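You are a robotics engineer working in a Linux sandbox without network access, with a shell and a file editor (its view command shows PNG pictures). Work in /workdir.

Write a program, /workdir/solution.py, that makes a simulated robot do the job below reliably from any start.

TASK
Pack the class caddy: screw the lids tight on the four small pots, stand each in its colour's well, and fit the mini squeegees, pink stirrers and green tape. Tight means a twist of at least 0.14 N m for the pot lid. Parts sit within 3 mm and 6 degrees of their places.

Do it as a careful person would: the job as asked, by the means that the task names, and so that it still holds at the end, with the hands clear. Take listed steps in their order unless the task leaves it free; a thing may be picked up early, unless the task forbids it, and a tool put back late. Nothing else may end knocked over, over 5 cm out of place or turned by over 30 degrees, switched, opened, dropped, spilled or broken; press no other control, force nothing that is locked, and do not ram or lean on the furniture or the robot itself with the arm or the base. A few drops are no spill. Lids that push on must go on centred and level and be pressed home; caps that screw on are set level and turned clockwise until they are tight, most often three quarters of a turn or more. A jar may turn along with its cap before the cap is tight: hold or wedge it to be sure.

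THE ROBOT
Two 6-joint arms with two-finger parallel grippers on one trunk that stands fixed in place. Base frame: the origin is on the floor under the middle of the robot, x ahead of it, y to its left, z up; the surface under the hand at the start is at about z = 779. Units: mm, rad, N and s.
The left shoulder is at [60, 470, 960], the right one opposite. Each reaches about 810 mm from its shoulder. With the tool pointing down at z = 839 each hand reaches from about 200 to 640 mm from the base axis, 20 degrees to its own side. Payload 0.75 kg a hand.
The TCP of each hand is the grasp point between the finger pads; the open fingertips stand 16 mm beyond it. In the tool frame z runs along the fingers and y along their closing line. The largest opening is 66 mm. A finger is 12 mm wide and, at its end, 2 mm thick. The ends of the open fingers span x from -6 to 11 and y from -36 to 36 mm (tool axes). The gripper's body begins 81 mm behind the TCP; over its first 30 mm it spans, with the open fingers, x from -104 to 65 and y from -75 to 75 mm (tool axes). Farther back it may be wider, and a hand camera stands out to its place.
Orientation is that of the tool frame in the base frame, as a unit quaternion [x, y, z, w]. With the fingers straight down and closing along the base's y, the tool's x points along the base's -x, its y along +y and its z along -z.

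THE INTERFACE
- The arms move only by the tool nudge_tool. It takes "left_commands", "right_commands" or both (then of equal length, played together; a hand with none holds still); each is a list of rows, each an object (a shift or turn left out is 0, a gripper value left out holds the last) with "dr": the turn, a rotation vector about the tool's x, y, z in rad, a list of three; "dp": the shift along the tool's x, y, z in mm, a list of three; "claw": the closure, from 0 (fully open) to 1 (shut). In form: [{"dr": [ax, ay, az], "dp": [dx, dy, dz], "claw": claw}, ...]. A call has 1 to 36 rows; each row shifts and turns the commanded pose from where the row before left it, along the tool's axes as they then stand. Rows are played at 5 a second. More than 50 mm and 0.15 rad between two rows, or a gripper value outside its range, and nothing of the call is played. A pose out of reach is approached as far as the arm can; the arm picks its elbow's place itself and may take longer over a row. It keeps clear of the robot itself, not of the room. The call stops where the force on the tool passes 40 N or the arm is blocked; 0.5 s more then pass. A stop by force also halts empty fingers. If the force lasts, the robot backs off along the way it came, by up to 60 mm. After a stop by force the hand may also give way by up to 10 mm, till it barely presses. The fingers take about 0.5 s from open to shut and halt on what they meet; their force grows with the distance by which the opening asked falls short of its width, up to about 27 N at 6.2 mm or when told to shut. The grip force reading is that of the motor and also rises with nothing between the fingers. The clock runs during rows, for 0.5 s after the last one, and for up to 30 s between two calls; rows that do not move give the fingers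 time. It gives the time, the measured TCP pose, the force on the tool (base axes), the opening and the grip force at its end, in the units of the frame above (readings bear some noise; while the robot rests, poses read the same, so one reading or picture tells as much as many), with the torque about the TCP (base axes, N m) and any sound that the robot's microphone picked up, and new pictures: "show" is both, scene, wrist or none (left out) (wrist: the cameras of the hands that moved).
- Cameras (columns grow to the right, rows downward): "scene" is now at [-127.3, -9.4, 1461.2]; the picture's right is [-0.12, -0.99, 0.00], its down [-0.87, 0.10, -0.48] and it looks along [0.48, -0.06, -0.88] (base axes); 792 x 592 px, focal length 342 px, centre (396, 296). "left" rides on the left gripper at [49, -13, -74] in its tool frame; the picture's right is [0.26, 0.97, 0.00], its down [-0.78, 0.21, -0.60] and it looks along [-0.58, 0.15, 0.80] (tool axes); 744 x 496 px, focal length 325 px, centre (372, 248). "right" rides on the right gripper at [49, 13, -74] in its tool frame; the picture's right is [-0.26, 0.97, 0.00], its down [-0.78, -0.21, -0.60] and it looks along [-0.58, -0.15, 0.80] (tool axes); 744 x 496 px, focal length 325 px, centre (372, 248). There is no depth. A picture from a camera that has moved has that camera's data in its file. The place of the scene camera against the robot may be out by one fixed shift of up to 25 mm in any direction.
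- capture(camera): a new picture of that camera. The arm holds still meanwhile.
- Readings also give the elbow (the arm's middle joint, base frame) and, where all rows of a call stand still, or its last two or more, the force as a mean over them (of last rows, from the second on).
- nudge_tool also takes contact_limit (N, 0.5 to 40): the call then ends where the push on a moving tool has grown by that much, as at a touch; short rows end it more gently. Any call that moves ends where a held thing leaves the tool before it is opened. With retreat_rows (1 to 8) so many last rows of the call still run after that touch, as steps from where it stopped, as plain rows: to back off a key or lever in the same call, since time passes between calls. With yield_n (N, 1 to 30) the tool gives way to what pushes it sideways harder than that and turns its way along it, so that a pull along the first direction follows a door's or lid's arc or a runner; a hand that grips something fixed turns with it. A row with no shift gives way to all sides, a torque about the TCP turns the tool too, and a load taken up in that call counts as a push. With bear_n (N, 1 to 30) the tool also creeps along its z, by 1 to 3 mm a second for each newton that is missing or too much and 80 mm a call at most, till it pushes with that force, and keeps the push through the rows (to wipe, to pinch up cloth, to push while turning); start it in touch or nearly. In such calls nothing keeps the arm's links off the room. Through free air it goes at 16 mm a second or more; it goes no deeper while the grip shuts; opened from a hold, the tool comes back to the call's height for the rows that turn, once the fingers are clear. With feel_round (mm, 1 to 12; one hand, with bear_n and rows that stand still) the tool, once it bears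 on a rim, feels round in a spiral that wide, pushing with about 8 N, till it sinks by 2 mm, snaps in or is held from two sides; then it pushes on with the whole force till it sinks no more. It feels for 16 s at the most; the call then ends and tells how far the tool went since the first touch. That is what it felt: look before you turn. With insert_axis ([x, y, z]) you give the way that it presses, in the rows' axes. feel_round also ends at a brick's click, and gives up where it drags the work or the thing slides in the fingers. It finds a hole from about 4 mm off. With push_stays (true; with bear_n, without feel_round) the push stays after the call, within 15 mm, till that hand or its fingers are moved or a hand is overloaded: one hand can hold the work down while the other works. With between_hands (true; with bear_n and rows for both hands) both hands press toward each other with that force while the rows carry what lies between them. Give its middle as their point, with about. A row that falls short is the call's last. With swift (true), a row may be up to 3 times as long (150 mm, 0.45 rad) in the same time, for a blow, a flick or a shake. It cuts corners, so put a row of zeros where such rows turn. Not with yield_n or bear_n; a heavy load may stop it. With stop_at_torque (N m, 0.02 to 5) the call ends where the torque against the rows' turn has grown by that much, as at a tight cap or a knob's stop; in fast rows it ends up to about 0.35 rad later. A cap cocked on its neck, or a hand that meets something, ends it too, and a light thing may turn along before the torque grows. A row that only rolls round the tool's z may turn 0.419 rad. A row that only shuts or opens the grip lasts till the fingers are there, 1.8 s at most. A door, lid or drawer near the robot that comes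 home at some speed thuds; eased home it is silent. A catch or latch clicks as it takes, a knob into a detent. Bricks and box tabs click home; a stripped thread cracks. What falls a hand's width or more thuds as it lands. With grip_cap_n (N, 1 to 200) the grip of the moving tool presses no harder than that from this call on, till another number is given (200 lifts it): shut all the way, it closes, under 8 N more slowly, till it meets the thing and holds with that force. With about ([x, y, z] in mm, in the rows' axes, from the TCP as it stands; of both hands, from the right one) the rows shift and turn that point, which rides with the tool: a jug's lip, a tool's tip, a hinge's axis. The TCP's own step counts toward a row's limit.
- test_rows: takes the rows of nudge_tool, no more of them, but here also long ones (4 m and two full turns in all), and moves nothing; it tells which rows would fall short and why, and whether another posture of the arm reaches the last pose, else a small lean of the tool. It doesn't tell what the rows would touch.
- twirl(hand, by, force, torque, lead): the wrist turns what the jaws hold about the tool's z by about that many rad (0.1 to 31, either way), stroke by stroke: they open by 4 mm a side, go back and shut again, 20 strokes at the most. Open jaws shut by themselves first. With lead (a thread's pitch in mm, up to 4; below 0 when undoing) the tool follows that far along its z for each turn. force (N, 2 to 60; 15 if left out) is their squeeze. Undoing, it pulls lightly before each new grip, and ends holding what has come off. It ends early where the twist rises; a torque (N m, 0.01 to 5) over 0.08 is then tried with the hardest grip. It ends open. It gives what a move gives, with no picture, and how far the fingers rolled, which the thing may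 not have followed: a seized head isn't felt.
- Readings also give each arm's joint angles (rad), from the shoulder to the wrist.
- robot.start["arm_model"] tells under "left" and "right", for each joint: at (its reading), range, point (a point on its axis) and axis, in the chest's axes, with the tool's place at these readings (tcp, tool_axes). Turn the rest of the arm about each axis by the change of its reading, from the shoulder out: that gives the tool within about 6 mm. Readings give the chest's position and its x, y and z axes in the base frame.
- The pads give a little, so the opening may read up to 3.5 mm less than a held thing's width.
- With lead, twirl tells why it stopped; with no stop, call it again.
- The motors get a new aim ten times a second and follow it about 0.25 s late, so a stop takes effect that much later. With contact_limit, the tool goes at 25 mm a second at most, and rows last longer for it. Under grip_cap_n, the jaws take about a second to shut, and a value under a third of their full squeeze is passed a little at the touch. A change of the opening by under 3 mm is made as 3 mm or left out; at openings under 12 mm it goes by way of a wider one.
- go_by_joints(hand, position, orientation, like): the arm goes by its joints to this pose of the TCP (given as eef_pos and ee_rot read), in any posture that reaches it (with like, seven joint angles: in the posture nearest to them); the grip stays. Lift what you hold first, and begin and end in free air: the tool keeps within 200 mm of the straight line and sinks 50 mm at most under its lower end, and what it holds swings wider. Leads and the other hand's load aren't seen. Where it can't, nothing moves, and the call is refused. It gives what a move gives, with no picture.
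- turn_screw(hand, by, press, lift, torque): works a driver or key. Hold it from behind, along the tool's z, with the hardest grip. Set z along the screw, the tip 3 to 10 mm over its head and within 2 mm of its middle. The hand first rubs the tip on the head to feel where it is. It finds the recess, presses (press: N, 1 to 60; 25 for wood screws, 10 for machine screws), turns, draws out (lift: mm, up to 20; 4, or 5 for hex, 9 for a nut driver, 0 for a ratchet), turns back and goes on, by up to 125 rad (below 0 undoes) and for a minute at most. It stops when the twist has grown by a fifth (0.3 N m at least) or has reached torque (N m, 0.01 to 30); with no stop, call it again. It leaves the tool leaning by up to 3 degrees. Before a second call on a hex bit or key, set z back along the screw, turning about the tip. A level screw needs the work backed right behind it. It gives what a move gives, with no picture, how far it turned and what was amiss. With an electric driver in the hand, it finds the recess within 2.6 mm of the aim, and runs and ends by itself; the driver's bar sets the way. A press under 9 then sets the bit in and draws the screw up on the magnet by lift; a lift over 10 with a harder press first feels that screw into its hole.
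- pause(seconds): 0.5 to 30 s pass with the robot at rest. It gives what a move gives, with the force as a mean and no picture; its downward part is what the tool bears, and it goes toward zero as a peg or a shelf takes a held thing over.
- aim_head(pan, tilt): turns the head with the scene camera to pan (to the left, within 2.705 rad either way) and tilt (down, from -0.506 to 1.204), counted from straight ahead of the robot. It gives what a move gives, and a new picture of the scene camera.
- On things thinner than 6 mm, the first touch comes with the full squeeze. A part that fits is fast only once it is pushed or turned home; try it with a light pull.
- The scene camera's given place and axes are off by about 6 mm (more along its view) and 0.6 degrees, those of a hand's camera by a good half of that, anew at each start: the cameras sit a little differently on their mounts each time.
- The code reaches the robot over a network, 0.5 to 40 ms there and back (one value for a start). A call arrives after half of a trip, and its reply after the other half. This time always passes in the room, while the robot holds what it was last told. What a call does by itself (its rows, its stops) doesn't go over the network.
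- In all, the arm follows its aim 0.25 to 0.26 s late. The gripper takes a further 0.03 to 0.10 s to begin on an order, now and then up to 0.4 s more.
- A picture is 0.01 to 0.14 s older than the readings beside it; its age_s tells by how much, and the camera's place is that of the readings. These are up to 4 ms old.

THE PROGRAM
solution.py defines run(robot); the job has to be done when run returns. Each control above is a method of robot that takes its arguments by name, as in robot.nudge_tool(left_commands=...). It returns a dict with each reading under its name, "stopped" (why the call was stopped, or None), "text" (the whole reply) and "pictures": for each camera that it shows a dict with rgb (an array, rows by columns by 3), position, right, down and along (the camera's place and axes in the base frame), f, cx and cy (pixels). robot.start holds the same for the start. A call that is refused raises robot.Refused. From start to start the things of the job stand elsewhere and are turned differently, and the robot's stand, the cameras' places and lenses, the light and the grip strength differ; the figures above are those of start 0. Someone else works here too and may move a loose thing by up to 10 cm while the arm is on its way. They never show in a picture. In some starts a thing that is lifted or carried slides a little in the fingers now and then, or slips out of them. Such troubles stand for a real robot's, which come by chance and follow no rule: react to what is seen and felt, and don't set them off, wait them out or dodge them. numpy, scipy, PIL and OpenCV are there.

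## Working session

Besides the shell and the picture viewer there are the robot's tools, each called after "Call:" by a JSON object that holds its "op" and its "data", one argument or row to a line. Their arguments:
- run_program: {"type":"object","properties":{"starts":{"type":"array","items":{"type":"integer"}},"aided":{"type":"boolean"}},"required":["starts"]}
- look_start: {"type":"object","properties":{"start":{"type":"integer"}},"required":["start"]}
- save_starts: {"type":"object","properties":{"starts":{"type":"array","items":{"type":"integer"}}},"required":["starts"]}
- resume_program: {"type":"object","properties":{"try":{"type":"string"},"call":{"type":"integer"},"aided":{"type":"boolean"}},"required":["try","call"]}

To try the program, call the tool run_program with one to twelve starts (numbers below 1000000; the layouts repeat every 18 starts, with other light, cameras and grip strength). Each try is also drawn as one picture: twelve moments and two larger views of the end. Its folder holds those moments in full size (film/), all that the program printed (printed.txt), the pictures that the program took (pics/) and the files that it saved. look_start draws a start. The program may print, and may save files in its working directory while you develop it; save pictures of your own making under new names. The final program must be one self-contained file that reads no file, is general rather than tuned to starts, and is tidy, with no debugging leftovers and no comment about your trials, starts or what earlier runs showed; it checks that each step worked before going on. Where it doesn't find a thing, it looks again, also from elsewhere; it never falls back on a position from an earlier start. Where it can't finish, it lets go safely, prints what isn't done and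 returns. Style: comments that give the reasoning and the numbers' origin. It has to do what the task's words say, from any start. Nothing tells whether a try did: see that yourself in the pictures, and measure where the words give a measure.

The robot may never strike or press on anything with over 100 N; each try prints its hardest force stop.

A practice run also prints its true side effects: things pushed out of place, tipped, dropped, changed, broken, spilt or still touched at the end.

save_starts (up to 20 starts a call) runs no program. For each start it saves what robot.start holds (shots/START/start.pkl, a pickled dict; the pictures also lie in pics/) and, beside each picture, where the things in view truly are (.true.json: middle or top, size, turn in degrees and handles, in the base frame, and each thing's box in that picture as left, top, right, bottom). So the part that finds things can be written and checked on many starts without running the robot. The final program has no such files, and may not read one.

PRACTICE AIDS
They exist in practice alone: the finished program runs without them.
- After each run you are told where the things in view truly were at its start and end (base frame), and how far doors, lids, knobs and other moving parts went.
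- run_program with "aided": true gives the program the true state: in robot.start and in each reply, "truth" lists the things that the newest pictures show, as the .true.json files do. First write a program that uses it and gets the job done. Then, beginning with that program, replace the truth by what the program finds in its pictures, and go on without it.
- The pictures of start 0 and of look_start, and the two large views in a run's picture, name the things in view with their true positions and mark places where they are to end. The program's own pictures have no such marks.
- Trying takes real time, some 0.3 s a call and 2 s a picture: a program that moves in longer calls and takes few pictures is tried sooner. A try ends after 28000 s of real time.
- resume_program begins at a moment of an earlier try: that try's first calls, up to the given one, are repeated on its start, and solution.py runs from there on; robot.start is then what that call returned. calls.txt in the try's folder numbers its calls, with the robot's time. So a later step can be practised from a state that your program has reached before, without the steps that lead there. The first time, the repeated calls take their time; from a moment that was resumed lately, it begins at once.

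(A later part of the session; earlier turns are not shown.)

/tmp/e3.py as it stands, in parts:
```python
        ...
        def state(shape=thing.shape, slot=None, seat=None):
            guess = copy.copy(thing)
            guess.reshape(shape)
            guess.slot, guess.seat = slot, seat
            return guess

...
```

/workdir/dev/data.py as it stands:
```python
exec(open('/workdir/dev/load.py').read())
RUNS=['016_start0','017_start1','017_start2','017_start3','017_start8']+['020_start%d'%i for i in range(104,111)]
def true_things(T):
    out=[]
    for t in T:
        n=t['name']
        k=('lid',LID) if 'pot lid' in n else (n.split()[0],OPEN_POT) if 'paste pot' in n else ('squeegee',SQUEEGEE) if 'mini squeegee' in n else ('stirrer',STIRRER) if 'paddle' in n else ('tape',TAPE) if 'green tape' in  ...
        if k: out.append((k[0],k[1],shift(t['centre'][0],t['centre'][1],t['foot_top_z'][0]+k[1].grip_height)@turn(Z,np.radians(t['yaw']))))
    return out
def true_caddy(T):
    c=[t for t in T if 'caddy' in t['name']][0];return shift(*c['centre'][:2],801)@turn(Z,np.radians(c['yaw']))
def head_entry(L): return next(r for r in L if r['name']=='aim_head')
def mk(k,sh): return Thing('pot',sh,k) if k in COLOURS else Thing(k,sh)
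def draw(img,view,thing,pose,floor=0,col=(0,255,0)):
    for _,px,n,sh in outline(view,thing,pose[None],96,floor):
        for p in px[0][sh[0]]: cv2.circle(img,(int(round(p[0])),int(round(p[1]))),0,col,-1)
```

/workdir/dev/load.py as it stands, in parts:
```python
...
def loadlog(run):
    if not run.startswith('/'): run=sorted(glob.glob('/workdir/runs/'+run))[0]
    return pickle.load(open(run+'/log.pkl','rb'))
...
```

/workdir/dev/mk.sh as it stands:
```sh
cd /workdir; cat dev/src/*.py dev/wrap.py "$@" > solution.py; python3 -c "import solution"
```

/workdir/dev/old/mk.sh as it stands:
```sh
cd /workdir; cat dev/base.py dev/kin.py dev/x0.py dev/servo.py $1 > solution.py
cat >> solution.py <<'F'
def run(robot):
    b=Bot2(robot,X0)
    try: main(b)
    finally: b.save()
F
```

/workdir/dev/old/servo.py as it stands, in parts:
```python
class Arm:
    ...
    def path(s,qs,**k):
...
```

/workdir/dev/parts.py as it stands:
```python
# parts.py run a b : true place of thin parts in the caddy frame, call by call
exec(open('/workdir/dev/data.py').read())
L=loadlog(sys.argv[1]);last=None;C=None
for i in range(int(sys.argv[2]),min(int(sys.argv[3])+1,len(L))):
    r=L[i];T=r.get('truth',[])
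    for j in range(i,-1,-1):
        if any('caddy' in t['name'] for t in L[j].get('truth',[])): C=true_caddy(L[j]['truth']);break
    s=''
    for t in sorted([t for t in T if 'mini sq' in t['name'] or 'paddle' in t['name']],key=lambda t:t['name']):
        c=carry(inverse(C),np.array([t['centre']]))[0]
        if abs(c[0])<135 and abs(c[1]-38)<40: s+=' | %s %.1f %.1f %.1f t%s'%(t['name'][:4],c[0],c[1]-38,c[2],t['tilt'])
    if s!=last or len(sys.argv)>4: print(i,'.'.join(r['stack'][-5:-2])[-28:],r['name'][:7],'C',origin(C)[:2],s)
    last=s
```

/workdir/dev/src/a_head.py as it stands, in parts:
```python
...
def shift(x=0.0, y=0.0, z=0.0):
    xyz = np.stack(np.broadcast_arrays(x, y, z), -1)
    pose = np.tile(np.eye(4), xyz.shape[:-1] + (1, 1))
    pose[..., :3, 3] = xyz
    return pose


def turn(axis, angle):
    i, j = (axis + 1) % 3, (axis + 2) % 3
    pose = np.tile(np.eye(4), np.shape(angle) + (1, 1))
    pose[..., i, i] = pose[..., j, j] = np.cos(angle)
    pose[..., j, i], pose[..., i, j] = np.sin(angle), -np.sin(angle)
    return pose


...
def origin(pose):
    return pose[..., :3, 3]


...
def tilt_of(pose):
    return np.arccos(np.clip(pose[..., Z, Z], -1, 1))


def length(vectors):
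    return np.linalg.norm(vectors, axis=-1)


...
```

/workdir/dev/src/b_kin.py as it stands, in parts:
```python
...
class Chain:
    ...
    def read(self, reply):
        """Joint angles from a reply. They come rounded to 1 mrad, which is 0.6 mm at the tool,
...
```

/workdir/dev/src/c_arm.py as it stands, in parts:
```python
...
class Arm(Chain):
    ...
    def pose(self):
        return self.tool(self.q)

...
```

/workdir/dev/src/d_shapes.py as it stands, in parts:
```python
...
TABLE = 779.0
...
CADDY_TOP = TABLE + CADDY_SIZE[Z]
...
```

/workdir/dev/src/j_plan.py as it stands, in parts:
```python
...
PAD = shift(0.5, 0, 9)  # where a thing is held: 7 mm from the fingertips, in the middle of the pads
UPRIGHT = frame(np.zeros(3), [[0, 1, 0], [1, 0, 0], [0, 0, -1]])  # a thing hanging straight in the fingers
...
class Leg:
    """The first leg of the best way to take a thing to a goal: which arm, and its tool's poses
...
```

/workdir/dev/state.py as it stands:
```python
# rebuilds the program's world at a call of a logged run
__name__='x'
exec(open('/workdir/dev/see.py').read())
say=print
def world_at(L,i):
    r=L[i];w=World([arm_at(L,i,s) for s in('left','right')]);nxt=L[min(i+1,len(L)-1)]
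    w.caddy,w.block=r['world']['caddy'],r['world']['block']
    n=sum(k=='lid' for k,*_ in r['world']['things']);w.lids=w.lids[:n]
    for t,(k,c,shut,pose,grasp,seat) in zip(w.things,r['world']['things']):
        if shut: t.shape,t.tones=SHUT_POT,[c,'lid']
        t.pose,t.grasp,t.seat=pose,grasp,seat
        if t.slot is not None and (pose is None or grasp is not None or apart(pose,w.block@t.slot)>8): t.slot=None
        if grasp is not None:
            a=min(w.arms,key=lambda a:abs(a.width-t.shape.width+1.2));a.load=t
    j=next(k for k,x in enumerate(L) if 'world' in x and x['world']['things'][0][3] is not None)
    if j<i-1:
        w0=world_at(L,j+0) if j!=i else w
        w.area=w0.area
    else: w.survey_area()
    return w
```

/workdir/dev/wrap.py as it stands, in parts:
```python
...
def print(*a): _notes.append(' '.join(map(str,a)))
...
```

Call:
{"op": "run_program", "data": {
  "starts": [1,2,3,6,7,8,11,14],
  "aided": true
}}

```text
start 1: the program ran to its end; ended at 1116 s after 759 calls; force stops 0; side effects: kit lid0 on the floor; picture: runs/042_start1/film.png
truly, at the start (base frame, mm): class caddy middle [465.0, -65.0, 800.0], turned -90.0 degrees; red paste pot middle [334.0, 108.0, 797.0], turned -61.0 degrees; yellow paste pot middle [480.0, 191.0, 797.0], turned -166.0 degrees; white paste pot middle [347.0, 184.0, 797.0], turned 91.0 degrees; blue paste pot middle [461.0, 118.0, 797.0], turned -71.0 degrees; mini squeegee middle [383.0, -259.0, 810.0], turned -94.0 degrees; paddle stirrer middle [379.0, -316.0, 826.0], turned -94.0 degrees; mini squeegee middle [433.0, -263.0, 810.0], turned -94.0 degrees; paddle stirrer middle [428.0, -320.0, 826.0], turned -94.0 degrees; green tape roll middle [547.0, -300.0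, 787.0], turned 97.0 degrees; pot lid middle [315.0, 6.0, 785.0], turned 123.0 degrees; pot lid middle [331.0, -160.0, 785.0], turned -115.0 degrees; pot lid middle [305.0, -301.0, 785.0], turned 82.0 degrees; pot lid middle [449.0, -395.0, 785.0], turned -136.0 degrees; drying block middle [406.0, -285.0, 793.0], turned -94.0 degrees
truly, at the end (base frame, mm): class caddy middle [465.0, -65.0, 800.0], turned -90.0 degrees; red paste pot middle [397.0, 123.0, 797.0], turned -61.0 degrees; yellow paste pot middle [437.0, -35.0, 804.0], turned -67.0 degrees; white paste pot middle [437.0, -96.0, 804.0], turned -63.0 degrees; blue paste pot middle [461.0, 118.0, 797.0], turned -71.0 degrees; mini squeegee middle [502.0, 30.0, 812.0], turned -91.0 degrees; paddle stirrer middle [503.0, -134.0, 829.0], turned -91.0 degrees; mini squeegee middle [503.0, -21.0, 812.0], turned 90.0 degrees; paddle stirrer middle [503.0, -168.0, 828.0], turned -91.0 degrees; green tape roll middle [504.0, -81.0, 808.0], turned 35.0 degrees; pot lid middle [395.0, 124.0, 821.0], turned -12.0 degrees; pot lid middle [437.0, -35.0, 819.0], turned -150.0 degrees; pot lid middle [437.0, -96.0, 819.0], turned -132.0 degrees; drying block middle [406.0, -285.0, 793.0], turned -95.0 degrees
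setbacks 21 not done 2

start 2: the program ran to its end; ended at 1487 s after 997 calls; force stops 0; side effects: none; picture: runs/042_start2/film.png
truly, at the start (base frame, mm): class caddy middle [540.0, 20.0, 800.0], turned -85.0 degrees; red paste pot middle [421.0, 46.0, 797.0], turned -177.0 degrees; yellow paste pot middle [583.0, 302.0, 797.0], turned -30.0 degrees; white paste pot middle [436.0, 270.0, 797.0], turned 74.0 degrees; blue paste pot middle [546.0, 225.0, 797.0], turned -104.0 degrees; mini squeegee middle [485.0, -153.0, 810.0], turned -90.0 degrees; paddle stirrer middle [485.0, -210.0, 826.0], turned -90.0 degrees; mini squeegee middle [535.0, -153.0, 810.0], turned -90.0 degrees; paddle stirrer middle [535.0, -210.0, 826.0], turned -90.0 degrees; green tape roll middle [462.0, -286.0, 786.0], turned -60.0 degrees; pot lid middle [323.0, 81.0, 785.0], turned -29.0 degrees; pot lid middle [407.0, 192.0, 785.0], turned -20.0 degrees; pot lid middle [369.0, -44.0, 785.0], turned -91.0 degrees; pot lid middle [367.0, -207.0, 785.0], turned 177.0 degrees; drying block middle [510.0, -177.0, 793.0], turned -90.0 degrees
truly, at the end (base frame, mm): class caddy middle [525.0, 23.0, 800.0], turned -84.0 degrees; red paste pot middle [488.0, 109.0, 804.0], turned -6.0 degrees; yellow paste pot middle [493.0, 50.0, 804.0], turned -84.0 degrees; white paste pot middle [500.0, -9.0, 804.0], turned 88.0 degrees; blue paste pot middle [506.0, -70.0, 804.0], turned -121.0 degrees; mini squeegee middle [553.0, 122.0, 812.0], turned -85.0 degrees; paddle stirrer middle [564.0, -267.0, 781.0], turned -109.0 degrees; mini squeegee middle [557.0, 71.0, 812.0], turned -84.0 degrees; paddle stirrer middle [569.0, -41.0, 829.0], turned -84.0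 degrees; green tape roll middle [564.0, 11.0, 808.0], turned 171.0 degrees; pot lid middle [488.0, 109.0, 819.0], turned -177.0 degrees; pot lid middle [493.0, 50.0, 819.0], turned -68.0 degrees; pot lid middle [500.0, -9.0, 819.0], turned 91.0 degrees; pot lid middle [506.0, -70.0, 819.0], turned 58.0 degrees; drying block middle [512.0, -171.0, 793.0], turned -93.0 degrees
setbacks 25 not done 1

start 3: the program ran to its end; ended at 2893 s after 1904 calls; force stops 1, the hardest at 40 N; side effects: kit lid1 on the floor; picture: runs/042_start3/film.png
truly, at the start (base frame, mm): class caddy middle [516.0, -109.0, 800.0], turned -92.0 degrees; red paste pot middle [375.0, 94.0, 797.0], turned 67.0 degrees; yellow paste pot middle [576.0, 150.0, 797.0], turned -179.0 degrees; white paste pot middle [456.0, 140.0, 797.0], turned -111.0 degrees; blue paste pot middle [574.0, 75.0, 797.0], turned -58.0 degrees; mini squeegee middle [490.0, -292.0, 810.0], turned -83.0 degrees; paddle stirrer middle [497.0, -349.0, 826.0], turned -83.0 degrees; mini squeegee middle [540.0, -286.0, 810.0], turned -83.0 degrees; paddle stirrer middle [547.0, -343.0, 826.0], turned -83.0 degrees; green tape roll middle [387.0, -446.0, 786.0], turned -124.0 degrees; pot lid middle [371.0, -26.0, 785.0], turned 10.0 degrees; pot lid middle [383.0, -99.0, 785.0], turned 10.0 degrees; pot lid middle [372.0, -173.0, 785.0], turned -22.0 degrees; pot lid middle [369.0, -287.0, 785.0], turned -110.0 degrees; drying block middle [518.0, -313.0, 793.0], turned -83.0 degrees
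truly, at the end (base frame, mm): class caddy middle [517.0, -109.0, 800.0], turned -92.0 degrees; red paste pot middle [491.0, -19.0, 804.0], turned -53.0 degrees; yellow paste pot middle [385.0, 117.0, 797.0], turned 77.0 degrees; white paste pot middle [460.0, 134.0, 797.0], turned -113.0 degrees; blue paste pot middle [487.0, -198.0, 804.0], turned 167.0 degrees; mini squeegee middle [558.0, -15.0, 812.0], turned -92.0 degrees; paddle stirrer middle [552.0, -178.0, 828.0], turned -92.0 degrees; mini squeegee middle [555.0, -66.0, 812.0], turned -91.0 degrees; paddle stirrer middle [608.0, -258.0, 781.0], turned -49.0 degrees; green tape roll middle [554.0, -125.0, 808.0], turned 116.0 degrees; pot lid middle [491.0, -19.0, 819.0], turned 31.0 degrees; pot lid middle [489.0, 150.0, 802.0], turned -104.0 degrees; pot lid middle [487.0, -198.0, 819.0], turned -137.0 degrees; drying block middle [517.0, -314.0, 793.0], turned -83.0 degrees
setbacks 38 not done 3

start 6: the program ran to its end; ended at 1376 s after 938 calls; force stops 0; side effects: none; picture: runs/042_start6/film.png
truly, at the start (base frame, mm): class caddy middle [543.0, 43.0, 800.0], turned -86.0 degrees; red paste pot middle [343.0, 225.0, 797.0], turned -37.0 degrees; yellow paste pot middle [585.0, 254.0, 797.0], turned 177.0 degrees; white paste pot middle [408.0, 135.0, 797.0], turned -52.0 degrees; blue paste pot middle [432.0, 244.0, 797.0], turned 72.0 degrees; mini squeegee middle [480.0, -143.0, 810.0], turned -79.0 degrees; paddle stirrer middle [492.0, -199.0, 826.0], turned -79.0 degrees; mini squeegee middle [529.0, -134.0, 810.0], turned -79.0 degrees; paddle stirrer middle [541.0, -189.0, 826.0], turned -79.0 degrees; green tape roll middle [414.0, -107.0, 786.0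], turned 89.0 degrees; pot lid middle [339.0, -87.0, 785.0], turned 31.0 degrees; pot lid middle [412.0, 60.0, 785.0], turned -100.0 degrees; pot lid middle [415.0, -40.0, 785.0], turned -108.0 degrees; pot lid middle [396.0, -222.0, 785.0], turned 76.0 degrees; drying block middle [510.0, -162.0, 793.0], turned -79.0 degrees
truly, at the end (base frame, mm): class caddy middle [542.0, 43.0, 800.0], turned -86.0 degrees; red paste pot middle [509.0, 131.0, 804.0], turned 97.0 degrees; yellow paste pot middle [512.0, 71.0, 804.0], turned -108.0 degrees; white paste pot middle [516.0, 12.0, 804.0], turned -128.0 degrees; blue paste pot middle [520.0, -48.0, 804.0], turned -77.0 degrees; mini squeegee middle [575.0, 140.0, 812.0], turned -87.0 degrees; paddle stirrer middle [597.0, -157.0, 781.0], turned 132.0 degrees; mini squeegee middle [564.0, 67.0, 805.0], turned -42.0 degrees; paddle stirrer middle [581.0, -24.0, 843.0], turned -84.0 degrees; green tape roll middle [582.0, 29.0, 808.0], turned 61.0 degrees; pot lid middle [512.0, 71.0, 819.0], turned -152.0 degrees; pot lid middle [509.0, 131.0, 819.0], turned 158.0 degrees; pot lid middle [516.0, 12.0, 819.0], turned -108.0 degrees; pot lid middle [520.0, -48.0, 819.0], turned 134.0 degrees; drying block middle [511.0, -158.0, 793.0], turned -79.0 degrees
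setbacks 35 not done 3

start 7: the program ran to its end; ended at 2117 s after 1325 calls; force stops 0; side effects: kit lid1 on the floor; kit pot white on the floor; kit lid3 on the floor; picture: runs/042_start7/film.png
truly, at the start (base frame, mm): class caddy middle [546.0, -30.0, 800.0], turned -86.0 degrees; red paste pot middle [425.0, 93.0, 797.0], turned -73.0 degrees; yellow paste pot middle [357.0, 167.0, 797.0], turned -89.0 degrees; white paste pot middle [424.0, 202.0, 797.0], turned 164.0 degrees; blue paste pot middle [527.0, 167.0, 797.0], turned -111.0 degrees; mini squeegee middle [494.0, -213.0, 810.0], turned -81.0 degrees; paddle stirrer middle [503.0, -270.0, 826.0], turned -81.0 degrees; mini squeegee middle [544.0, -205.0, 810.0], turned -81.0 degrees; paddle stirrer middle [553.0, -262.0, 826.0], turned -81.0 degrees; green tape roll middle [321.0, -270.0, 786.0], turned 159.0 degrees; pot lid middle [391.0, -10.0, 785.0], turned 180.0 degrees; pot lid middle [398.0, -97.0, 785.0], turned -96.0 degrees; pot lid middle [422.0, -187.0, 785.0], turned 159.0 degrees; pot lid middle [473.0, -443.0, 785.0], turned 80.0 degrees; drying block middle [523.0, -233.0, 793.0], turned -81.0 degrees
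truly, at the end (base frame, mm): class caddy middle [545.0, -30.0, 800.0], turned -86.0 degrees; red paste pot middle [512.0, 59.0, 804.0], turned 169.0 degrees; yellow paste pot middle [516.0, -1.0, 804.0], turned 160.0 degrees; blue paste pot middle [527.0, 168.0, 797.0], turned -110.0 degrees; mini squeegee middle [564.0, 227.0, 783.0], turned -119.0 degrees; paddle stirrer middle [598.0, -83.0, 808.0], turned -103.0 degrees; mini squeegee middle [577.0, 67.0, 812.0], turned -86.0 degrees; paddle stirrer middle [588.0, -96.0, 829.0], turned -91.0 degrees; green tape roll middle [584.0, -43.0, 808.0], turned -66.0 degrees; pot lid middle [512.0, 59.0, 819.0], turned 31.0 degrees; pot lid middle [516.0, -1.0, 819.0], turned 8.0 degrees; drying block middle [522.0, -233.0, 793.0], turned -82.0 degrees
setbacks 54 not done 4

start 8: the program ran to its end; ended at 1198 s after 809 calls; force stops 0; side effects: kit lid1 on the floor; picture: runs/042_start8/film.png
truly, at the start (base frame, mm): class caddy middle [588.0, -19.0, 800.0], turned -84.0 degrees; red paste pot middle [408.0, 183.0, 797.0], turned 51.0 degrees; yellow paste pot middle [636.0, 166.0, 797.0], turned 82.0 degrees; white paste pot middle [486.0, 184.0, 797.0], turned 55.0 degrees; blue paste pot middle [414.0, 87.0, 797.0], turned 78.0 degrees; mini squeegee middle [515.0, -245.0, 810.0], turned -79.0 degrees; paddle stirrer middle [526.0, -301.0, 826.0], turned -79.0 degrees; mini squeegee middle [564.0, -235.0, 810.0], turned -79.0 degrees; paddle stirrer middle [575.0, -291.0, 826.0], turned -79.0 degrees; green tape roll middle [654.0, -254.0, 787.0], turned 169.0 degrees; pot lid middle [562.0, 230.0, 785.0], turned 111.0 degrees; pot lid middle [435.0, 9.0, 785.0], turned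 -93.0 degrees; pot lid middle [491.0, -376.0, 785.0], turned -143.0 degrees; pot lid middle [437.0, -136.0, 785.0], turned -115.0 degrees; drying block middle [544.0, -264.0, 793.0], turned -79.0 degrees
truly, at the end (base frame, mm): class caddy middle [557.0, -30.0, 800.0], turned -85.0 degrees; red paste pot middle [522.0, 57.0, 804.0], turned 179.0 degrees; yellow paste pot middle [526.0, -2.0, 804.0], turned 11.0 degrees; white paste pot middle [532.0, -61.0, 804.0], turned 178.0 degrees; blue paste pot middle [414.0, 87.0, 797.0], turned 78.0 degrees; mini squeegee middle [586.0, 68.0, 812.0], turned -85.0 degrees; paddle stirrer middle [603.0, -129.0, 828.0], turned -85.0 degrees; mini squeegee middle [589.0, 18.0, 812.0], turned -85.0 degrees; paddle stirrer middle [601.0, -93.0, 828.0], turned -87.0 degrees; green tape roll middle [595.0, -42.0, 808.0], turned 112.0 degrees; pot lid middle [522.0, 57.0, 819.0], turned -116.0 degrees; pot lid middle [322.0, 242.0, 6.0], turned 97.0 degrees; pot lid middle [532.0, -61.0, 819.0], turned -158.0 degrees; pot lid middle [526.0, -2.0, 819.0], turned 79.0 degrees; drying block middle [542.0, -264.0, 793.0], turned -81.0 degrees
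setbacks 23 not done 1

start 11: the program ran to its end; ended at 1394 s after 987 calls; force stops 0; side effects: none; picture: runs/042_start11/film.png
truly, at the start (base frame, mm): class caddy middle [508.0, -56.0, 800.0], turned -89.0 degrees; red paste pot middle [387.0, 106.0, 797.0], turned -45.0 degrees; yellow paste pot middle [334.0, 179.0, 797.0], turned 7.0 degrees; white paste pot middle [574.0, 158.0, 797.0], turned -138.0 degrees; blue paste pot middle [501.0, 131.0, 797.0], turned -98.0 degrees; mini squeegee middle [475.0, -245.0, 810.0], turned -87.0 degrees; paddle stirrer middle [478.0, -302.0, 826.0], turned -87.0 degrees; mini squeegee middle [525.0, -242.0, 810.0], turned -87.0 degrees; paddle stirrer middle [528.0, -299.0, 826.0], turned -87.0 degrees; green tape roll middle [407.0, -264.0, 786.0], turned 94.0 degrees; pot lid middle [435.0, 200.0, 785.0], turned 89.0 degrees; pot lid middle [403.0, 7.0, 785.0], turned 91.0 degrees; pot lid middle [388.0, -93.0, 785.0], turned -70.0 degrees; pot lid middle [448.0, -401.0, 785.0], turned -50.0 degrees; drying block middle [501.0, -267.0, 793.0], turned -87.0 degrees
truly, at the end (base frame, mm): class caddy middle [508.0, -56.0, 800.0], turned -89.0 degrees; red paste pot middle [478.0, 34.0, 804.0], turned 108.0 degrees; yellow paste pot middle [480.0, -26.0, 804.0], turned -85.0 degrees; white paste pot middle [481.0, -86.0, 804.0], turned 140.0 degrees; blue paste pot middle [481.0, -147.0, 804.0], turned -11.0 degrees; mini squeegee middle [544.0, 39.0, 812.0], turned -89.0 degrees; paddle stirrer middle [548.0, -123.0, 828.0], turned -89.0 degrees; mini squeegee middle [547.0, -28.0, 805.0], turned -89.0 degrees; paddle stirrer middle [592.0, -120.0, 796.0], turned -90.0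 degrees; green tape roll middle [546.0, -71.0, 808.0], turned -14.0 degrees; pot lid middle [478.0, 34.0, 819.0], turned -20.0 degrees; pot lid middle [480.0, -26.0, 819.0], turned 132.0 degrees; pot lid middle [481.0, -86.0, 819.0], turned 159.0 degrees; pot lid middle [481.0, -147.0, 819.0], turned 108.0 degrees; drying block middle [500.0, -265.0, 793.0], turned -88.0 degrees
setbacks 36 not done 2

start 14: the program ran to its end; ended at 1410 s after 913 calls; force stops 0; side effects: none; picture: runs/042_start14/film.png
truly, at the start (base frame, mm): class caddy middle [470.0, -17.0, 800.0], turned -96.0 degrees; red paste pot middle [425.0, 160.0, 797.0], turned -110.0 degrees; yellow paste pot middle [570.0, 244.0, 797.0], turned -107.0 degrees; white paste pot middle [410.0, 246.0, 797.0], turned 159.0 degrees; blue paste pot middle [565.0, 166.0, 797.0], turned -52.0 degrees; mini squeegee middle [509.0, -194.0, 810.0], turned -96.0 degrees; paddle stirrer middle [503.0, -250.0, 826.0], turned -96.0 degrees; mini squeegee middle [559.0, -199.0, 810.0], turned -96.0 degrees; paddle stirrer middle [553.0, -256.0, 826.0], turned -96.0 degrees; green tape roll middle [459.0, -348.0, 786.0], turned -153.0 degrees; pot lid middle [328.0, 78.0, 785.0], turned -56.0 degrees; pot lid middle [348.0, 169.0, 785.0], turned -135.0 degrees; pot lid middle [402.0, -198.0, 785.0], turned -129.0 degrees; pot lid middle [346.0, -4.0, 785.0], turned -82.0 degrees; drying block middle [532.0, -220.0, 793.0], turned -96.0 degrees
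truly, at the end (base frame, mm): class caddy middle [470.0, -17.0, 800.0], turned -96.0 degrees; red paste pot middle [452.0, 75.0, 804.0], turned 119.0 degrees; yellow paste pot middle [446.0, 16.0, 804.0], turned -12.0 degrees; white paste pot middle [438.0, -43.0, 804.0], turned -111.0 degrees; blue paste pot middle [558.0, 227.0, 797.0], turned -37.0 degrees; mini squeegee middle [518.0, 73.0, 812.0], turned -97.0 degrees; paddle stirrer middle [496.0, -124.0, 828.0], turned -96.0 degrees; mini squeegee middle [513.0, 25.0, 812.0], turned -96.0 degrees; paddle stirrer middle [500.0, -89.0, 828.0], turned -96.0 degrees; green tape roll middle [505.0, -37.0, 808.0], turned -3.0 degrees; pot lid middle [452.0, 75.0, 819.0], turned -138.0 degrees; pot lid middle [446.0, 16.0, 819.0], turned 72.0 degrees; pot lid middle [587.0, 92.0, 785.0], turned 86.0 degrees; pot lid middle [438.0, -43.0, 819.0], turned 55.0 degrees; drying block middle [531.0, -220.0, 793.0], turned -97.0 degrees
setbacks 21 not done 1
```

```bash
cd /workdir; for d in runs/042*; do echo "$d drops: $(grep -c DROP $d/notes.txt)"; done; echo real slips:; for d in runs/03[3-9]* runs/04[01]*; do echo -n "$(basename $d):$(grep -c 'DROP' $d/notes.txt)/$(grep -cE '!! .*left the tool' $d/notes.txt)/$(grep -E 'is not in the (left|right) hand' $d/notes.txt | wc -l) "; done; echo; cat dev/drops.py
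```

```text
runs/042_start1 drops: 2
runs/042_start11 drops: 7
runs/042_start14 drops: 10
runs/042_start2 drops: 13
runs/042_start3 drops: 10
runs/042_start6 drops: 10
runs/042_start7 drops: 14
runs/042_start8 drops: 7
real slips:
033_start18:0/0/0 033_start19:0/1/1 033_start22:0/1/0 033_start23:0/0/0 034_start18:0/0/0 034_start19:0/1/0 034_start24:0/2/0 034_start27:0/0/0 034_start3:0/0/0 034_start8:0/0/0 035_start18:0/0/0 035_start19:0/0/0 035_start24:0/0/0 035_start27:0/0/0 036_start18:0/0/0 036_start19:0/0/0 036_start24:0/1/0 036_start27:0/0/0 037_start20:13/1/0 037_start22:12/0/0 037_start3:13/0/0 037_start8:8/0/0 038_start10:0/2/0 038_start11:0/0/0 038_start12:0/0/0 038_start13:0/0/0 038_start14:0/0/0 038_start7:0/0/0 039_start10:0/0/0 039_start13:0/0/0 039_start15:0/0/1 039_start7:0/0/0 040_start10:0/0/0 040_start13:0/0/0 040_start15:0/0/0 040_start16:0/0/0 040_start17:0/0/0 040_start4:0/0/0 040_start5:0/0/0 040_start9:0/0/0 041_start10:0/1/0 041_start16:0/0/0 041_start4:0/0/0 041_start7:0/0/0 
import re
exec(open('/workdir/dev/data.py').read())
key={'lid':'pot lid','squeegee':'mini sq','stirrer':'paddle','tape':'green tape'}
for run in sorted(sum([glob.glob('/workdir/runs/'+g) for g in sys.argv[1:]],[])):
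    L=loadlog(run);print('==',run[14:]);prev='';last=None;n=0
    for l in open(run+'/notes.txt'):
        l=l.rstrip();m=re.match(r'\[(\d+) \d+\] DROP (.*) \[(.*)\]',l);out=None
        if 'held thing left' in l and '!!' in l: out='  REAL slip '+l[5:16]
        if m:
            i=int(m[1]);p=np.array(m[3].split(),float);r=next((x for x in L[i:] if x['name']=='aim_head'),L[-1])
            ts=[t for t in r['truth'] if key.get(m[2],m[2].split()[0]+' paste') in t['name']];t=min(ts,key=lambda t:length(np.array(t['centre'][:2])-p[:2])) if ts else None
            out='%d DROP %s from %s %s -> %s'%(i,m[2],p.astype(int),L[i]['stack'][-6:-4],t and (np.array(t['centre']).astype(int),t['tilt']))
        elif 'SETBACK' in l and 'dropped' not in prev: out='     '+l.split()[0]+' '+prev.split(': ')[-1][:60]+' '+re.sub("[' ]",'',l.split('SETBACK')[1])[:40]
        if out:
            k=re.sub(r'\[\d+','',out)
            if k==last: n+=1
            else:
                if n: print('          x',n+1)
                print(out.replace('array','').replace("'",''));n=0
            last=k
        prev=l
```

```bash
cd /workdir; python3 dev/drops.py '042_start1' '042_start2' '042_start6' '042_start11' '042_start14' '042_start8' 2>&1 | cut -c1-150
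```

```text
== 042_start1
     [76 the red pot is not where it was seen [set_lid,sight]
83 DROP lid from [ 372  387 1070] [park, travel] -> (([350, 288,   6]), 0)
141 DROP lid from [381 152 864] [set_lid, travel] -> (([411, 214, 785]), 180)
  REAL slip  call 240 s
     [240 the held thing left the tool; the commanded pose is now the  [set_lid,travel,follow,send,play,play]
  REAL slip  call 241 s
     [257 the red pot is not where it was seen [bring,pick,seize,sight]
     [421 no grip takes the lid to its place [set_lid,easiest,easiest,__init__,best_r
          x 5
     [519 the squeegee does not sit right [run]
     [649 the red pot is not where it was seen [bring,pick,seize,sight]
          x 5
     [731 no grip takes the lid to its place [set_lid,easiest,easiest,__init__,best_r
== 042_start11
117 DROP red pot from [431 201 844] [put_down, travel] -> (([430, 173, 797]), 0)
141 DROP lid from [374 128 873] [set_lid, travel] -> (([381, 121, 785]), 0)
202 DROP yellow pot from [354  37 891] [put_down, travel] -> (([383, -14, 801]), 89)
280 DROP white pot from [359  35 904] [tighten, travel] -> (([413,  55, 801]), 89)
     [291 no grip takes the white pot to its place [prepare,bring,__init__,best_route]
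          x 4
541 DROP squeegee from [534 -10 868] [aim, travel] -> (([547, -28, 805]), 87)
     [552 no grip takes the squeegee to its place [__init__,fetch,easiest,easiest,__init__
          x 4
586 DROP stirrer from [ 544 -122  912] [aim, travel] -> (([ 543, -120,  844]), 1)
     [609 the right hand missed the stirrer [__init__,take_in_place,seize]
     [621 the stirrer is not where it was seen [__init__,take_in_place,seize,sight]
     [664 no grip takes the stirrer to its place [__init__,fetch,easiest,easiest,__init__
          x 5
698 DROP tape from [ 417 -261  899] [aim, travel] -> (([ 414, -259,  786]), 0)
     [742 not everything sits right []
     [765 the squeegee does not sit right [run]
          x 3
     [931 no grip takes the squeegee to its place [__init__,fetch,easiest,easiest,__init__
          x 5
     [956 no grip takes the stirrer to its place [__init__,fetch,easiest,easiest,__init__
== 042_start14
113 DROP red pot from [481 177 843] [put_down, travel] -> (([482, 169, 797]), 0)
155 DROP yellow pot from [398 100 932] [tighten, travel] -> (([353, 102, 797]), 0)
176 DROP yellow pot from [353  71 898] [tighten, travel] -> (([324, 138, 801]), 89)
338 DROP lid from [491 132 861] [set_lid, travel] -> (([499, 129, 802]), 94)
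     [370 no lid is in sight [set_lid,easiest]
     [381 no grip takes the lid to its place [set_lid,easiest,easiest,__init__,best_r
     [412 no lid is in sight [set_lid,easiest]
     [442 no grip takes the lid to its place [set_lid,easiest,easiest,__init__,best_r
464 DROP red pot from [467 117 879] [aim, travel] -> (([467, 204, 801]), 89)
483 DROP red pot from [465 216 840] [pick, slide] -> (([470, 200, 801]), 88)
660 DROP squeegee from [373 136 813] [pick, slide] -> (([399, 151, 783]), 87)
     [721 the stirrer does not sit right [run]
757 DROP stirrer from [ 505 -223  917] [aim, travel] -> (([ 503, -250,  827]), 0)
802 DROP tape from [503 -41 859] [aim, travel] -> (([520, -10, 822]), 90)
     [821 the right arm has no free way [__init__,fetch,bring,put_down,travel]
847 DROP tape from [ 456 -195  934] [aim, travel] -> (([ 450, -209,  786]), 180)
     [889 no grip takes the lid to its place [set_lid,easiest,easiest,__init__,best_r
== 042_start2
147 DROP lid from [582 303 839] [set_lid, travel] -> (([583, 301, 816]), 0)
167 DROP yellow pot from [476 155 932] [tighten, travel] -> (([486, 169, 797]), 0)
307 DROP white pot from [348  97 911] [tighten, travel] -> (([366, 119, 797]), 0)
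349 DROP white pot from [409 177 873] [tighten, travel] -> (([406, 162, 797]), 0)
370 DROP white pot from [387 136 878] [tighten, travel] -> (([396, 110, 797]), 0)
391 DROP white pot from [430 226 842] [put_down, travel] -> (([427, 214, 797]), 0)
434 DROP white pot from [329 -25 844] [put_down, travel] -> (([337, -11, 797]), 0)
548 DROP yellow pot from [333 169 897] [aim, travel] -> (([332, 171, 797]), 0)
611 DROP blue pot from [413 234 933] [aim, travel] -> (([409, 245, 797]), 0)
678 DROP squeegee from [542 123 887] [aim, travel] -> (([554, 122, 812]), 5)
     [704 the squeegee does not sit right [run]
745 DROP squeegee from [366 -88 805] [put_down, travel] -> (([ 389, -104,  783]), 87)
     [805 the stirrer does not sit right [run]
          x 2
861 DROP stirrer from [ 481 -205  873] [pick, slide] -> (([ 564, -267,  781]), 90)
868 DROP stirrer from [ 476 -277  961] [park, travel] -> (([ 564, -267,  781]), 90)
     [879 no grip takes the stirrer to its place [__init__,fetch,easiest,easiest,__init__
          x 3
     [934 not everything sits right []
     [966 no grip takes the stirrer to its place [__init__,fetch,easiest,easiest,__init__
== 042_start6
275 DROP white pot from [378 148 844] [put_down, travel] -> (([382, 140, 797]), 0)
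340 DROP blue pot from [366  20 939] [tighten, travel] -> (([424,  69, 801]), 89)
     [538 the squeegee is not where it was seen [__init__,fetch,bring,pick,seize,sight]
587 DROP squeegee from [406  30 903] [put_down, travel] -> (([ 386, -132,  790]), 88)
     [598 no grip takes the squeegee to its place [__init__,fetch,easiest,easiest,__init__
          x 4
633 DROP stirrer from [ 485 -189  895] [pick, slide] -> (([ 491, -197,  827]), 1)
656 DROP stirrer from [ 533 -181  898] [pick, slide] -> (([ 540, -187,  827]), 1)
678 DROP stirrer from [ 539 -124  967] [aim, travel] -> (([ 541, -186,  827]), 0)
702 DROP stirrer from [573 -16 906] [aim, travel] -> (([581, -24, 844]), 0)
     [711 no grip takes the stirrer to its place [__init__,fetch,easiest,easiest,__init__
          x 6
768 DROP tape from [373  -3 839] [aim, travel] -> (([381,  -8, 786]), 0)
791 DROP tape from [471   8 887] [aim, travel] -> (([454,  -3, 786]), 0)
847 DROP squeegee from [568  98 979] [aim, travel] -> (([564,  67, 805]), 87)
     [858 no grip takes the squeegee to its place [__init__,fetch,easiest,easiest,__init__
          x 4
     [882 no grip takes the stirrer to its place [__init__,fetch,easiest,easiest,__init__
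== 042_start8
171 DROP lid from [434  11 874] [put_down, travel] -> (([432,  -5, 785]), 0)
212 DROP lid from [370 244 871] [set_lid, travel] -> (([322, 242,   6]), 180)
403 DROP white pot from [428  27 898] [put_down, travel] -> (([431,  16, 797]), 0)
     [413 no grip takes the lid to its place [set_lid,easiest,easiest,__init__,best_r
          x 5
     [548 no grip takes the squeegee to its place [__init__,fetch,easiest,easiest,__init__
          x 5
582 DROP stirrer from [ 570 -294  926] [aim, travel] -> (([ 576, -292,  827]), 2)
627 DROP stirrer from [ 598 -131  883] [aim, travel] -> (([ 606, -129,  828]), 6)
     [652 the stirrer does not sit right [run]
688 DROP tape from [ 648 -260  813] [pick, slide] -> (([ 656, -255,  787]), 2)
     [730 no grip takes the lid to its place [set_lid,easiest,easiest,__init__,best_r
          x 5
768 DROP squeegee from [399   4 807] [put_down, travel] -> (([427,   3, 783]), 87)
```

```bash
cd /workdir; cat > /tmp/t18.py <<'E'
exec(open('/workdir/dev/data.py').read())
import os
key={'lid':'pot lid','squeegee':'mini sq','stirrer':'paddle','tape':'green tape'}
for run in sorted(glob.glob('/workdir/runs/0*')):
    if not os.path.exists(run+'/notes.txt') or not os.path.exists(run+'/log.pkl'): continue
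    txt=open(run+'/notes.txt').read()
    if 'left the tool' not in txt: continue
    L=loadlog(run)
    for i,r in enumerate(L):
        if 'left the tool' in str(r.get('stopped')) and 'world' in r and 'left the tool' not in str(L[i-1].get('stopped')):
            side='left' if 'left hand' in r['stopped'] else 'right'
            h=[(x[0],x[1]) for x in r['world']['things'] if x[4] is not None]
            p=np.array(r[side+'_eef_pos'])
            n=next((x for x in L[i:] if x['name']=='aim_head'),L[-1]);t=None
            if h and n.get('truth'):
                ts=[t for t in n['truth'] if key.get(h[0][0],str(h[0][1])+' paste') in t['name']]
                t=min(ts,key=lambda t:length(np.array(t['centre'][:2])-p[:2])) if ts else None
            print(run[14:],i,'t%.0f'%r['time'],h[:1],p.astype(int),'.'.join(r['stack'][-7:-3]),'->',t and (np.array(t['centre']).astype(int),t['tilt']),'INJ' if 'DROP' in txt else '')
E
python3 /tmp/t18.py 2>&1 | tr -d "'" | sed 's/array//' | cut -c1-170; ls runs | wc -l
```

```text
032_start24 572 t797 [(stirrer, None)] [374  -3 914] run.goes_in.aim.travel -> (([335,  30, 781]), 90) 
033_start19 1949 t2029 [(pot, white)] [ 467 -256  859] shut.prepare.put_down.travel -> (([ 428, -249,  826]), 0) 
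033_start22 732 t917 [(pot, blue)] [376  87 969] shut.prepare.put_down.travel -> (([374, 106, 797]), 0) 
034_start19 447 t676 [(pot, yellow)] [425 -37 884] run.goes_in.aim.travel -> (([361, -14, 797]), 0) 
034_start24 95 t178 [(pot, red)] [345 210 854] attempt.shut.tighten.travel -> (([347, 220, 797]), 0) 
034_start24 712 t1053 [(stirrer, None)] [345  79 821] __init__.bring.pick.slide -> (([378,  81, 781]), 90) 
036_start24 78 t156 [(squeegee, None)] [ 360 -128  815] __init__.bring.put_down.travel -> (([ 336, -162,  783]), 87) 
037_start20 106 t185 [(pot, red)] [346  -1 938] shut.tighten.travel.follow -> (([373,  -9, 797]), 0) INJ
038_start10 2510 t3582 [(pot, blue)] [354  23 889] run.goes_in.aim.travel -> (([400, 140, 797]), 0) 
041_start10 538 t673 [] [561 -67 860] f.lead_head.settle.slide -> None 
042_start1 240 t357 [(lid, None)] [400 122 846] shut.set_lid.travel.follow -> (([395, 124, 821]), 180) INJ
101
```

```bash
cd /workdir; sh dev/mk.sh; cat > /tmp/t19.py <<'E'
exec(open('/workdir/dev/state.py').read())
import re
G0=GRASPS
WIDE=PAD @ turn(Y, np.radians(np.r_[np.arange(-67.5, 68, 7.5),np.arange(75,151,7.5),-np.arange(75,151,7.5)])) @ UPRIGHT
for run in sorted(sum([glob.glob('/workdir/runs/'+a) for a in sys.argv[1:]],[])):
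    L=loadlog(run);prev='';seen=set()
    for l in open(run+'/notes.txt'):
        m=re.search(r'no grip takes the (.*) to its',prev)
        prev=l
        if not (m and 'SETBACK' in l): continue
        i=int(l[1:].split()[0]);w=world_at(L,i)
        for t in w.things:
            if t.name!=m[1] or t.pose is None or t.seat is not None or t.grasp is not None: continue
            k=(t.name,*(origin(t.pose)//15))
            if k in seen: continue
            seen.add(k);t.tumbled=t.slot is None;out=[]
            goal=(w.caddy@[s for s in t.seats if not any(o.seat is not None and np.allclose(o.seat,s) for o in w.things)][0],CADDY_TOP) if t.seats else (shift(400,200,816),TABLE)
            for GRASPS in G0,WIDE:
                try: out.append('%.0f'%Leg(w,t,*goal,any_grip).cost)
                except Setback: out.append('-')
            tr=min([x for x in L[i]['truth']] or [None],key=lambda x:x and length(np.array(x['centre'])-origin(t.pose@t.shape.middle)))
            print(run[14:],i,t.name,origin(t.pose).round(),'tilt %.2f'%tilt_of(t.pose),'head dir %.0f'%np.degrees(np.arctan2(t.pose[1,2],t.pose[0,2])),*out,'| true',tr and (tr['name'][:10],tr['centre']),flush=True)
E
python3 /tmp/t19.py '042*' '041_start16' '037*' 2>&1 | tr -d "'" | cut -c1-170
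```

```text
037_start20 350 lid [437. 273. 823.] tilt 0.00 head dir -56 0 0 | true (pot lid, [437.0, 271.0, 821.0])
037_start20 350 lid [ 360. -200.  802.] tilt 1.57 head dir -30 12 12 | true (pot lid, [372.0, -207.0, 785.0])
037_start20 686 squeegee [ 574. -161.  784.] tilt 1.51 head dir -165 - - | true (mini squee, [535.0, -153.0, 810.0])
037_start20 758 stirrer [ 654. -136.  781.] tilt 1.57 head dir -0 - 18 | true (paddle sti, [628.0, -138.0, 781.0])
037_start20 952 white pot [493.  -8. 823.] tilt 1.57 head dir -150 16 16 | true (class cadd, [529.0, 23.0, 800.0])
037_start20 961 white pot [497.  -7. 811.] tilt 0.55 head dir -137 - - | true (class cadd, [529.0, 23.0, 800.0])
037_start22 110 red pot [ 384. -205.  801.] tilt 1.57 head dir 60 15 15 | true (red paste , [385.0, -205.0, 797.0])
037_start22 362 white pot [648.  20. 796.] tilt 0.00 head dir 0 - - | true (class cadd, [533.0, -71.0, 800.0])
037_start22 834 tape [596. -96. 800.] tilt 1.57 head dir -0 - - | true (green tape, [575.0, -98.0, 820.0])
037_start22 887 lid [552. 156. 802.] tilt 1.57 head dir 30 - - | true None
037_start22 887 lid [412.  56. 802.] tilt 1.57 head dir -0 - - | true None
037_start22 887 lid [535. 269. 855.] tilt 2.06 head dir -180 5 5 | true None
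037_start22 916 lid [552. 279. 838.] tilt 1.89 head dir 90 3 3 | true None
037_start22 945 lid [567. 279. 837.] tilt 1.86 head dir 90 3 3 | true None
037_start22 985 lid [554. 300. 826.] tilt 1.94 head dir -180 5 5 | true (pot lid, [530.0, 144.0, 821.0])
037_start22 1029 lid [519. 340. 845.] tilt 1.22 head dir 0 2 2 | true None
037_start22 1139 lid [531. 274. 832.] tilt 1.37 head dir -90 2 2 | true (pot lid, [530.0, 144.0, 821.0])
037_start22 1148 lid [543. 263. 802.] tilt 1.56 head dir 2 11 11 | true (white past, [534.0, 145.0, 797.0])
037_start3 146 yellow pot [408. 112. 798.] tilt 3.14 head dir 0 - - | true (yellow pas, [406.0, 113.0, 797.0])
037_start3 384 blue pot [576.  76. 798.] tilt 3.14 head dir 0 - - | true (blue paste, [573.0, 75.0, 797.0])
037_start3 508 red pot [484.  60. 812.] tilt 0.00 head dir 0 1 1 | true (pot lid, [512.0, 63.0, 785.0])
037_start3 530 red pot [499.  70. 796.] tilt 1.57 head dir -5 - - | true (pot lid, [512.0, 63.0, 785.0])
037_start3 651 squeegee [ 591. -260.  784.] tilt 1.51 head dir -0 - 16 | true (mini squee, [550.0, -252.0, 808.0])
037_start3 742 stirrer [ 579. -393.  781.] tilt 1.57 head dir -30 - 11 | true (drying blo, [517.0, -312.0, 793.0])
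037_start3 797 tape [ 540. -124.  822.] tilt 1.57 head dir -30 - - | true (green tape, [553.0, -126.0, 808.0])
037_start3 850 lid [472. 204. 802.] tilt 1.57 head dir -90 3 3 | true (white past, [507.0, 123.0, 797.0])
037_start3 850 lid [508. 126. 812.] tilt 0.85 head dir 79 1 1 | true (pot lid, [507.0, 123.0, 816.0])
037_start3 850 lid [448. 104. 802.] tilt 1.57 head dir -0 8 8 | true (pot lid, [460.0, 105.0, 785.0])
037_start3 871 lid [488. 205. 812.] tilt 2.12 head dir 179 9 9 | true (pot lid, [507.0, 123.0, 816.0])
037_start8 431 lid [236. 128. 802.] tilt 1.57 head dir -60 3 3 | true (red paste , [408.0, 183.0, 797.0])
037_start8 431 lid [424. 188. 802.] tilt 1.57 head dir 30 3 3 | true (red paste , [408.0, 183.0, 797.0])
037_start8 431 lid [444. -48. 802.] tilt 1.57 head dir -0 - - | true (pot lid, [457.0, -50.0, 785.0])
037_start8 546 lid [286. 159. 789.] tilt 0.47 head dir 91 0 0 | true (red paste , [408.0, 183.0, 797.0])
037_start8 575 lid [321. 148. 796.] tilt 2.14 head dir 180 - - | true (red paste , [408.0, 183.0, 797.0])
037_start8 575 lid [410. 185. 816.] tilt 0.67 head dir 48 0 0 | true (pot lid, [408.0, 183.0, 816.0])
037_start8 795 squeegee [ 607. -253.  784.] tilt 1.51 head dir -135 - - | true (green tape, [654.0, -254.0, 787.0])
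037_start8 1672 tape [664. -80. 800.] tilt 1.57 head dir -90 - - | true (green tape, [679.0, -89.0, 787.0])
041_start16 104 squeegee [337. -22. 784.] tilt 1.51 head dir 149 3 3 | true (mini squee, [347.0, -31.0, 783.0])
041_start16 104 squeegee [ 477. -100.  829.] tilt 0.00 head dir 0 42 42 | true (mini squee, [471.0, -99.0, 810.0])
041_start16 179 squeegee [367. -40. 784.] tilt 1.51 head dir -31 26 19 | true (mini squee, [347.0, -31.0, 783.0])
042_start1 421 lid [ 441. -159.  795.] tilt 0.11 head dir -23 - - | true (class cadd, [465.0, -65.0, 800.0])
042_start11 291 white pot [427.  36. 802.] tilt 1.57 head dir -60 - - | true (pot lid, [423.0, 44.0, 802.0])
042_start11 552 squeegee [533. -28. 806.] tilt 1.51 head dir 180 10 10 | true (mini squee, [547.0, -28.0, 805.0])
042_start11 561 squeegee [567. -29. 806.] tilt 1.51 head dir 1 - - | true (mini squee, [547.0, -28.0, 805.0])
042_start11 664 stirrer [ 610. -122.  781.] tilt 1.57 head dir 2 - - | true (paddle sti, [591.0, -120.0, 796.0])
042_start14 381 lid [ 620. -324.  785.] tilt 0.00 head dir 0 9 9 | true (paddle sti, [553.0, -256.0, 826.0])
042_start14 442 lid [ 428. -112.  807.] tilt 0.00 head dir 0 2 2 | true (class cadd, [470.0, -17.0, 800.0])
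042_start2 879 stirrer [ 594. -271.  781.] tilt 1.57 head dir -15 - 12 | true (paddle sti, [564.0, -267.0, 781.0])
042_start3 1291 stirrer [ 623. -241.  781.] tilt 1.57 head dir 45 - 11 | true (paddle sti, [608.0, -258.0, 781.0])
042_start3 1300 stirrer [ 630. -240.  782.] tilt 1.57 head dir 42 - 11 | true (paddle sti, [608.0, -258.0, 781.0])
042_start6 598 squeegee [ 379. -115.  784.] tilt 1.51 head dir 135 - - | true (mini squee, [386.0, -132.0, 790.0])
042_start6 607 squeegee [ 398. -140.  784.] tilt 1.51 head dir -50 - - | true (mini squee, [386.0, -132.0, 790.0])
042_start6 711 stirrer [ 616. -132.  782.] tilt 1.57 head dir 42 - 14 | true (paddle sti, [597.0, -157.0, 781.0])
042_start6 716 stirrer [686. -20. 781.] tilt 1.57 head dir -0 - - | true (paddle sti, [581.0, -24.0, 844.0])
042_start6 858 squeegee [569.  84. 806.] tilt 1.51 head dir 60 - - | true (mini squee, [564.0, 67.0, 805.0])
042_start6 867 squeegee [574.  87. 806.] tilt 1.51 head dir 48 - - | true (mini squee, [564.0, 67.0, 805.0])
042_start7 862 white pot [ 492. -166.  824.] tilt 1.57 head dir -90 5 5 | true (mini squee, [494.0, -213.0, 810.0])
042_start7 871 white pot [ 525. -125.  799.] tilt 0.47 head dir -137 - - | true (mini squee, [544.0, -205.0, 810.0])
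042_start7 1032 squeegee [584. 214. 785.] tilt 1.52 head dir -29 - 20 | true (mini squee, [564.0, 227.0, 783.0])
042_start7 1105 stirrer [ 621. -122.  781.] tilt 1.57 head dir -105 - - | true (paddle sti, [599.0, -83.0, 808.0])
042_start7 1219 lid [ 524. -125.  797.] tilt 0.14 head dir -31 - - | true (paddle sti, [588.0, -96.0, 829.0])
042_start8 413 lid [ 535. -121.  798.] tilt 0.12 head dir 89 - - | true (class cadd, [556.0, -29.0, 800.0])
042_start8 548 squeegee [ 563. -235.  829.] tilt 0.00 head dir 0 - - | true (mini squee, [564.0, -235.0, 810.0])
```

```bash
cd /workdir; awk -F'[][ ]' '$2>=40 && $2<=190' runs/041_start16/notes.txt | cut -c1-200 | head -30; python3 dev/parts.py 041_start16 60 112 2>&1 | cut -c1-170 | head -40
```

```text
[65 145] bring the caddy within reach
[66 146]   seats [ 0.    2.61 15.7   1.8   0.19]
[66 146]   seats [0.   2.55 0.86 1.51 0.07]
[77 164] fit a squeegee at -95 mm
[104 214] SETBACK ['__init__', 'fetch', 'bring', '__init__', 'best_route']
[111 221] fit a squeegee at -95 mm
[172 314]   [-0.5   0.17 -5.01] home [ -1.17   0.45 -14.91] lean 0.91
[173 315]   release [ -0.21  -0.16 -14.73]
[177 318]   seat squeegee [-0.32 -0.98  0.11  0.03 -0.01  0.02] True
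[177 318] fit a squeegee at -45 mm
[179 323] SETBACK ['__init__', 'fetch', 'easiest', 'easiest', '__init__', 'best_route']
[183 326] fit a squeegee at -45 mm
[184 327] SETBACK ['__init__', 'fetch', 'easiest', 'easiest', '__init__', 'best_route']
[188 331] fit a squeegee at -45 mm
[189 332] SETBACK ['__init__', 'fetch', 'easiest', 'easiest', '__init__', 'best_route']
60 run.travel.follow nudge_t C [476.  79.] 
```

```bash
cd /workdir; cat > /tmp/t20.py <<'E'
exec(open('/workdir/dev/state.py').read())
L=loadlog('041_start16')
for i in 98,101,103,104,105,110,178,179:
    w=world_at(L,i);print(i,L[i]['stack'][-5:],end=' ')
    for t in w.squeegees:
        if t.seat is not None or t.pose is None: continue
        try: c='%.0f'%Leg(w,t,w.caddy@t.seats[0 if i<170 else 1],CADDY_TOP,partial(foot_in_sight,t.shape)).cost
        except Setback: c='-'
        print(origin(t.pose).round(1),'tilt %.2f'%tilt_of(t.pose),'held' if t.grasp is not None else '',c,end=' | ')
    print()
print([(t['name'][:8],t['centre']) for t in L[110]['truth'] if length(np.array(t['centre'][:2])-[340,-25])<130])
E
python3 /tmp/t20.py 2>&1 | tr -d "'" | cut -c1-260
```

```text
98 [park, travel, follow, send, play] [337.7 -21.2 783.5] tilt 1.51  3 | [476.8 -99.7 829. ] tilt 0.00  43 | 
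101 [fetch, bring, pick, seize, hand_view] [337.7 -21.2 783.5] tilt 1.51  3 | [476.8 -99.7 829. ] tilt 0.00  43 | 
103 [seize, travel, follow, send, play] [336.7 -21.5 784. ] tilt 1.51  3 | [476.8 -99.7 829. ] tilt 0.00  43 | 
104 [fetch, bring, pick, seize, hand_view] [336.7 -21.5 784. ] tilt 1.51  3 | [476.8 -99.7 829. ] tilt 0.00  43 | 
105 [main, work, attempt, back_off, play] [366.9 -39.9 784. ] tilt 1.51  - | [476.8 -99.7 829. ] tilt 0.00  43 | 
110 [main, work, attempt, back_off, play] [366.9 -39.9 784. ] tilt 1.51  - | [476.8 -99.7 829. ] tilt 0.00  43 | 
178 [park, travel, follow, send, play] [366.9 -39.9 784. ] tilt 1.51  - | 
179 [main, work, attempt, update, head_view] [366.9 -39.9 784. ] tilt 1.51  - | 
[(mini squ, [347.0, -31.0, 783.0]), (pot lid, [303.0, 43.0, 785.0]), (pot lid, [350.0, -88.0, 785.0])]
```

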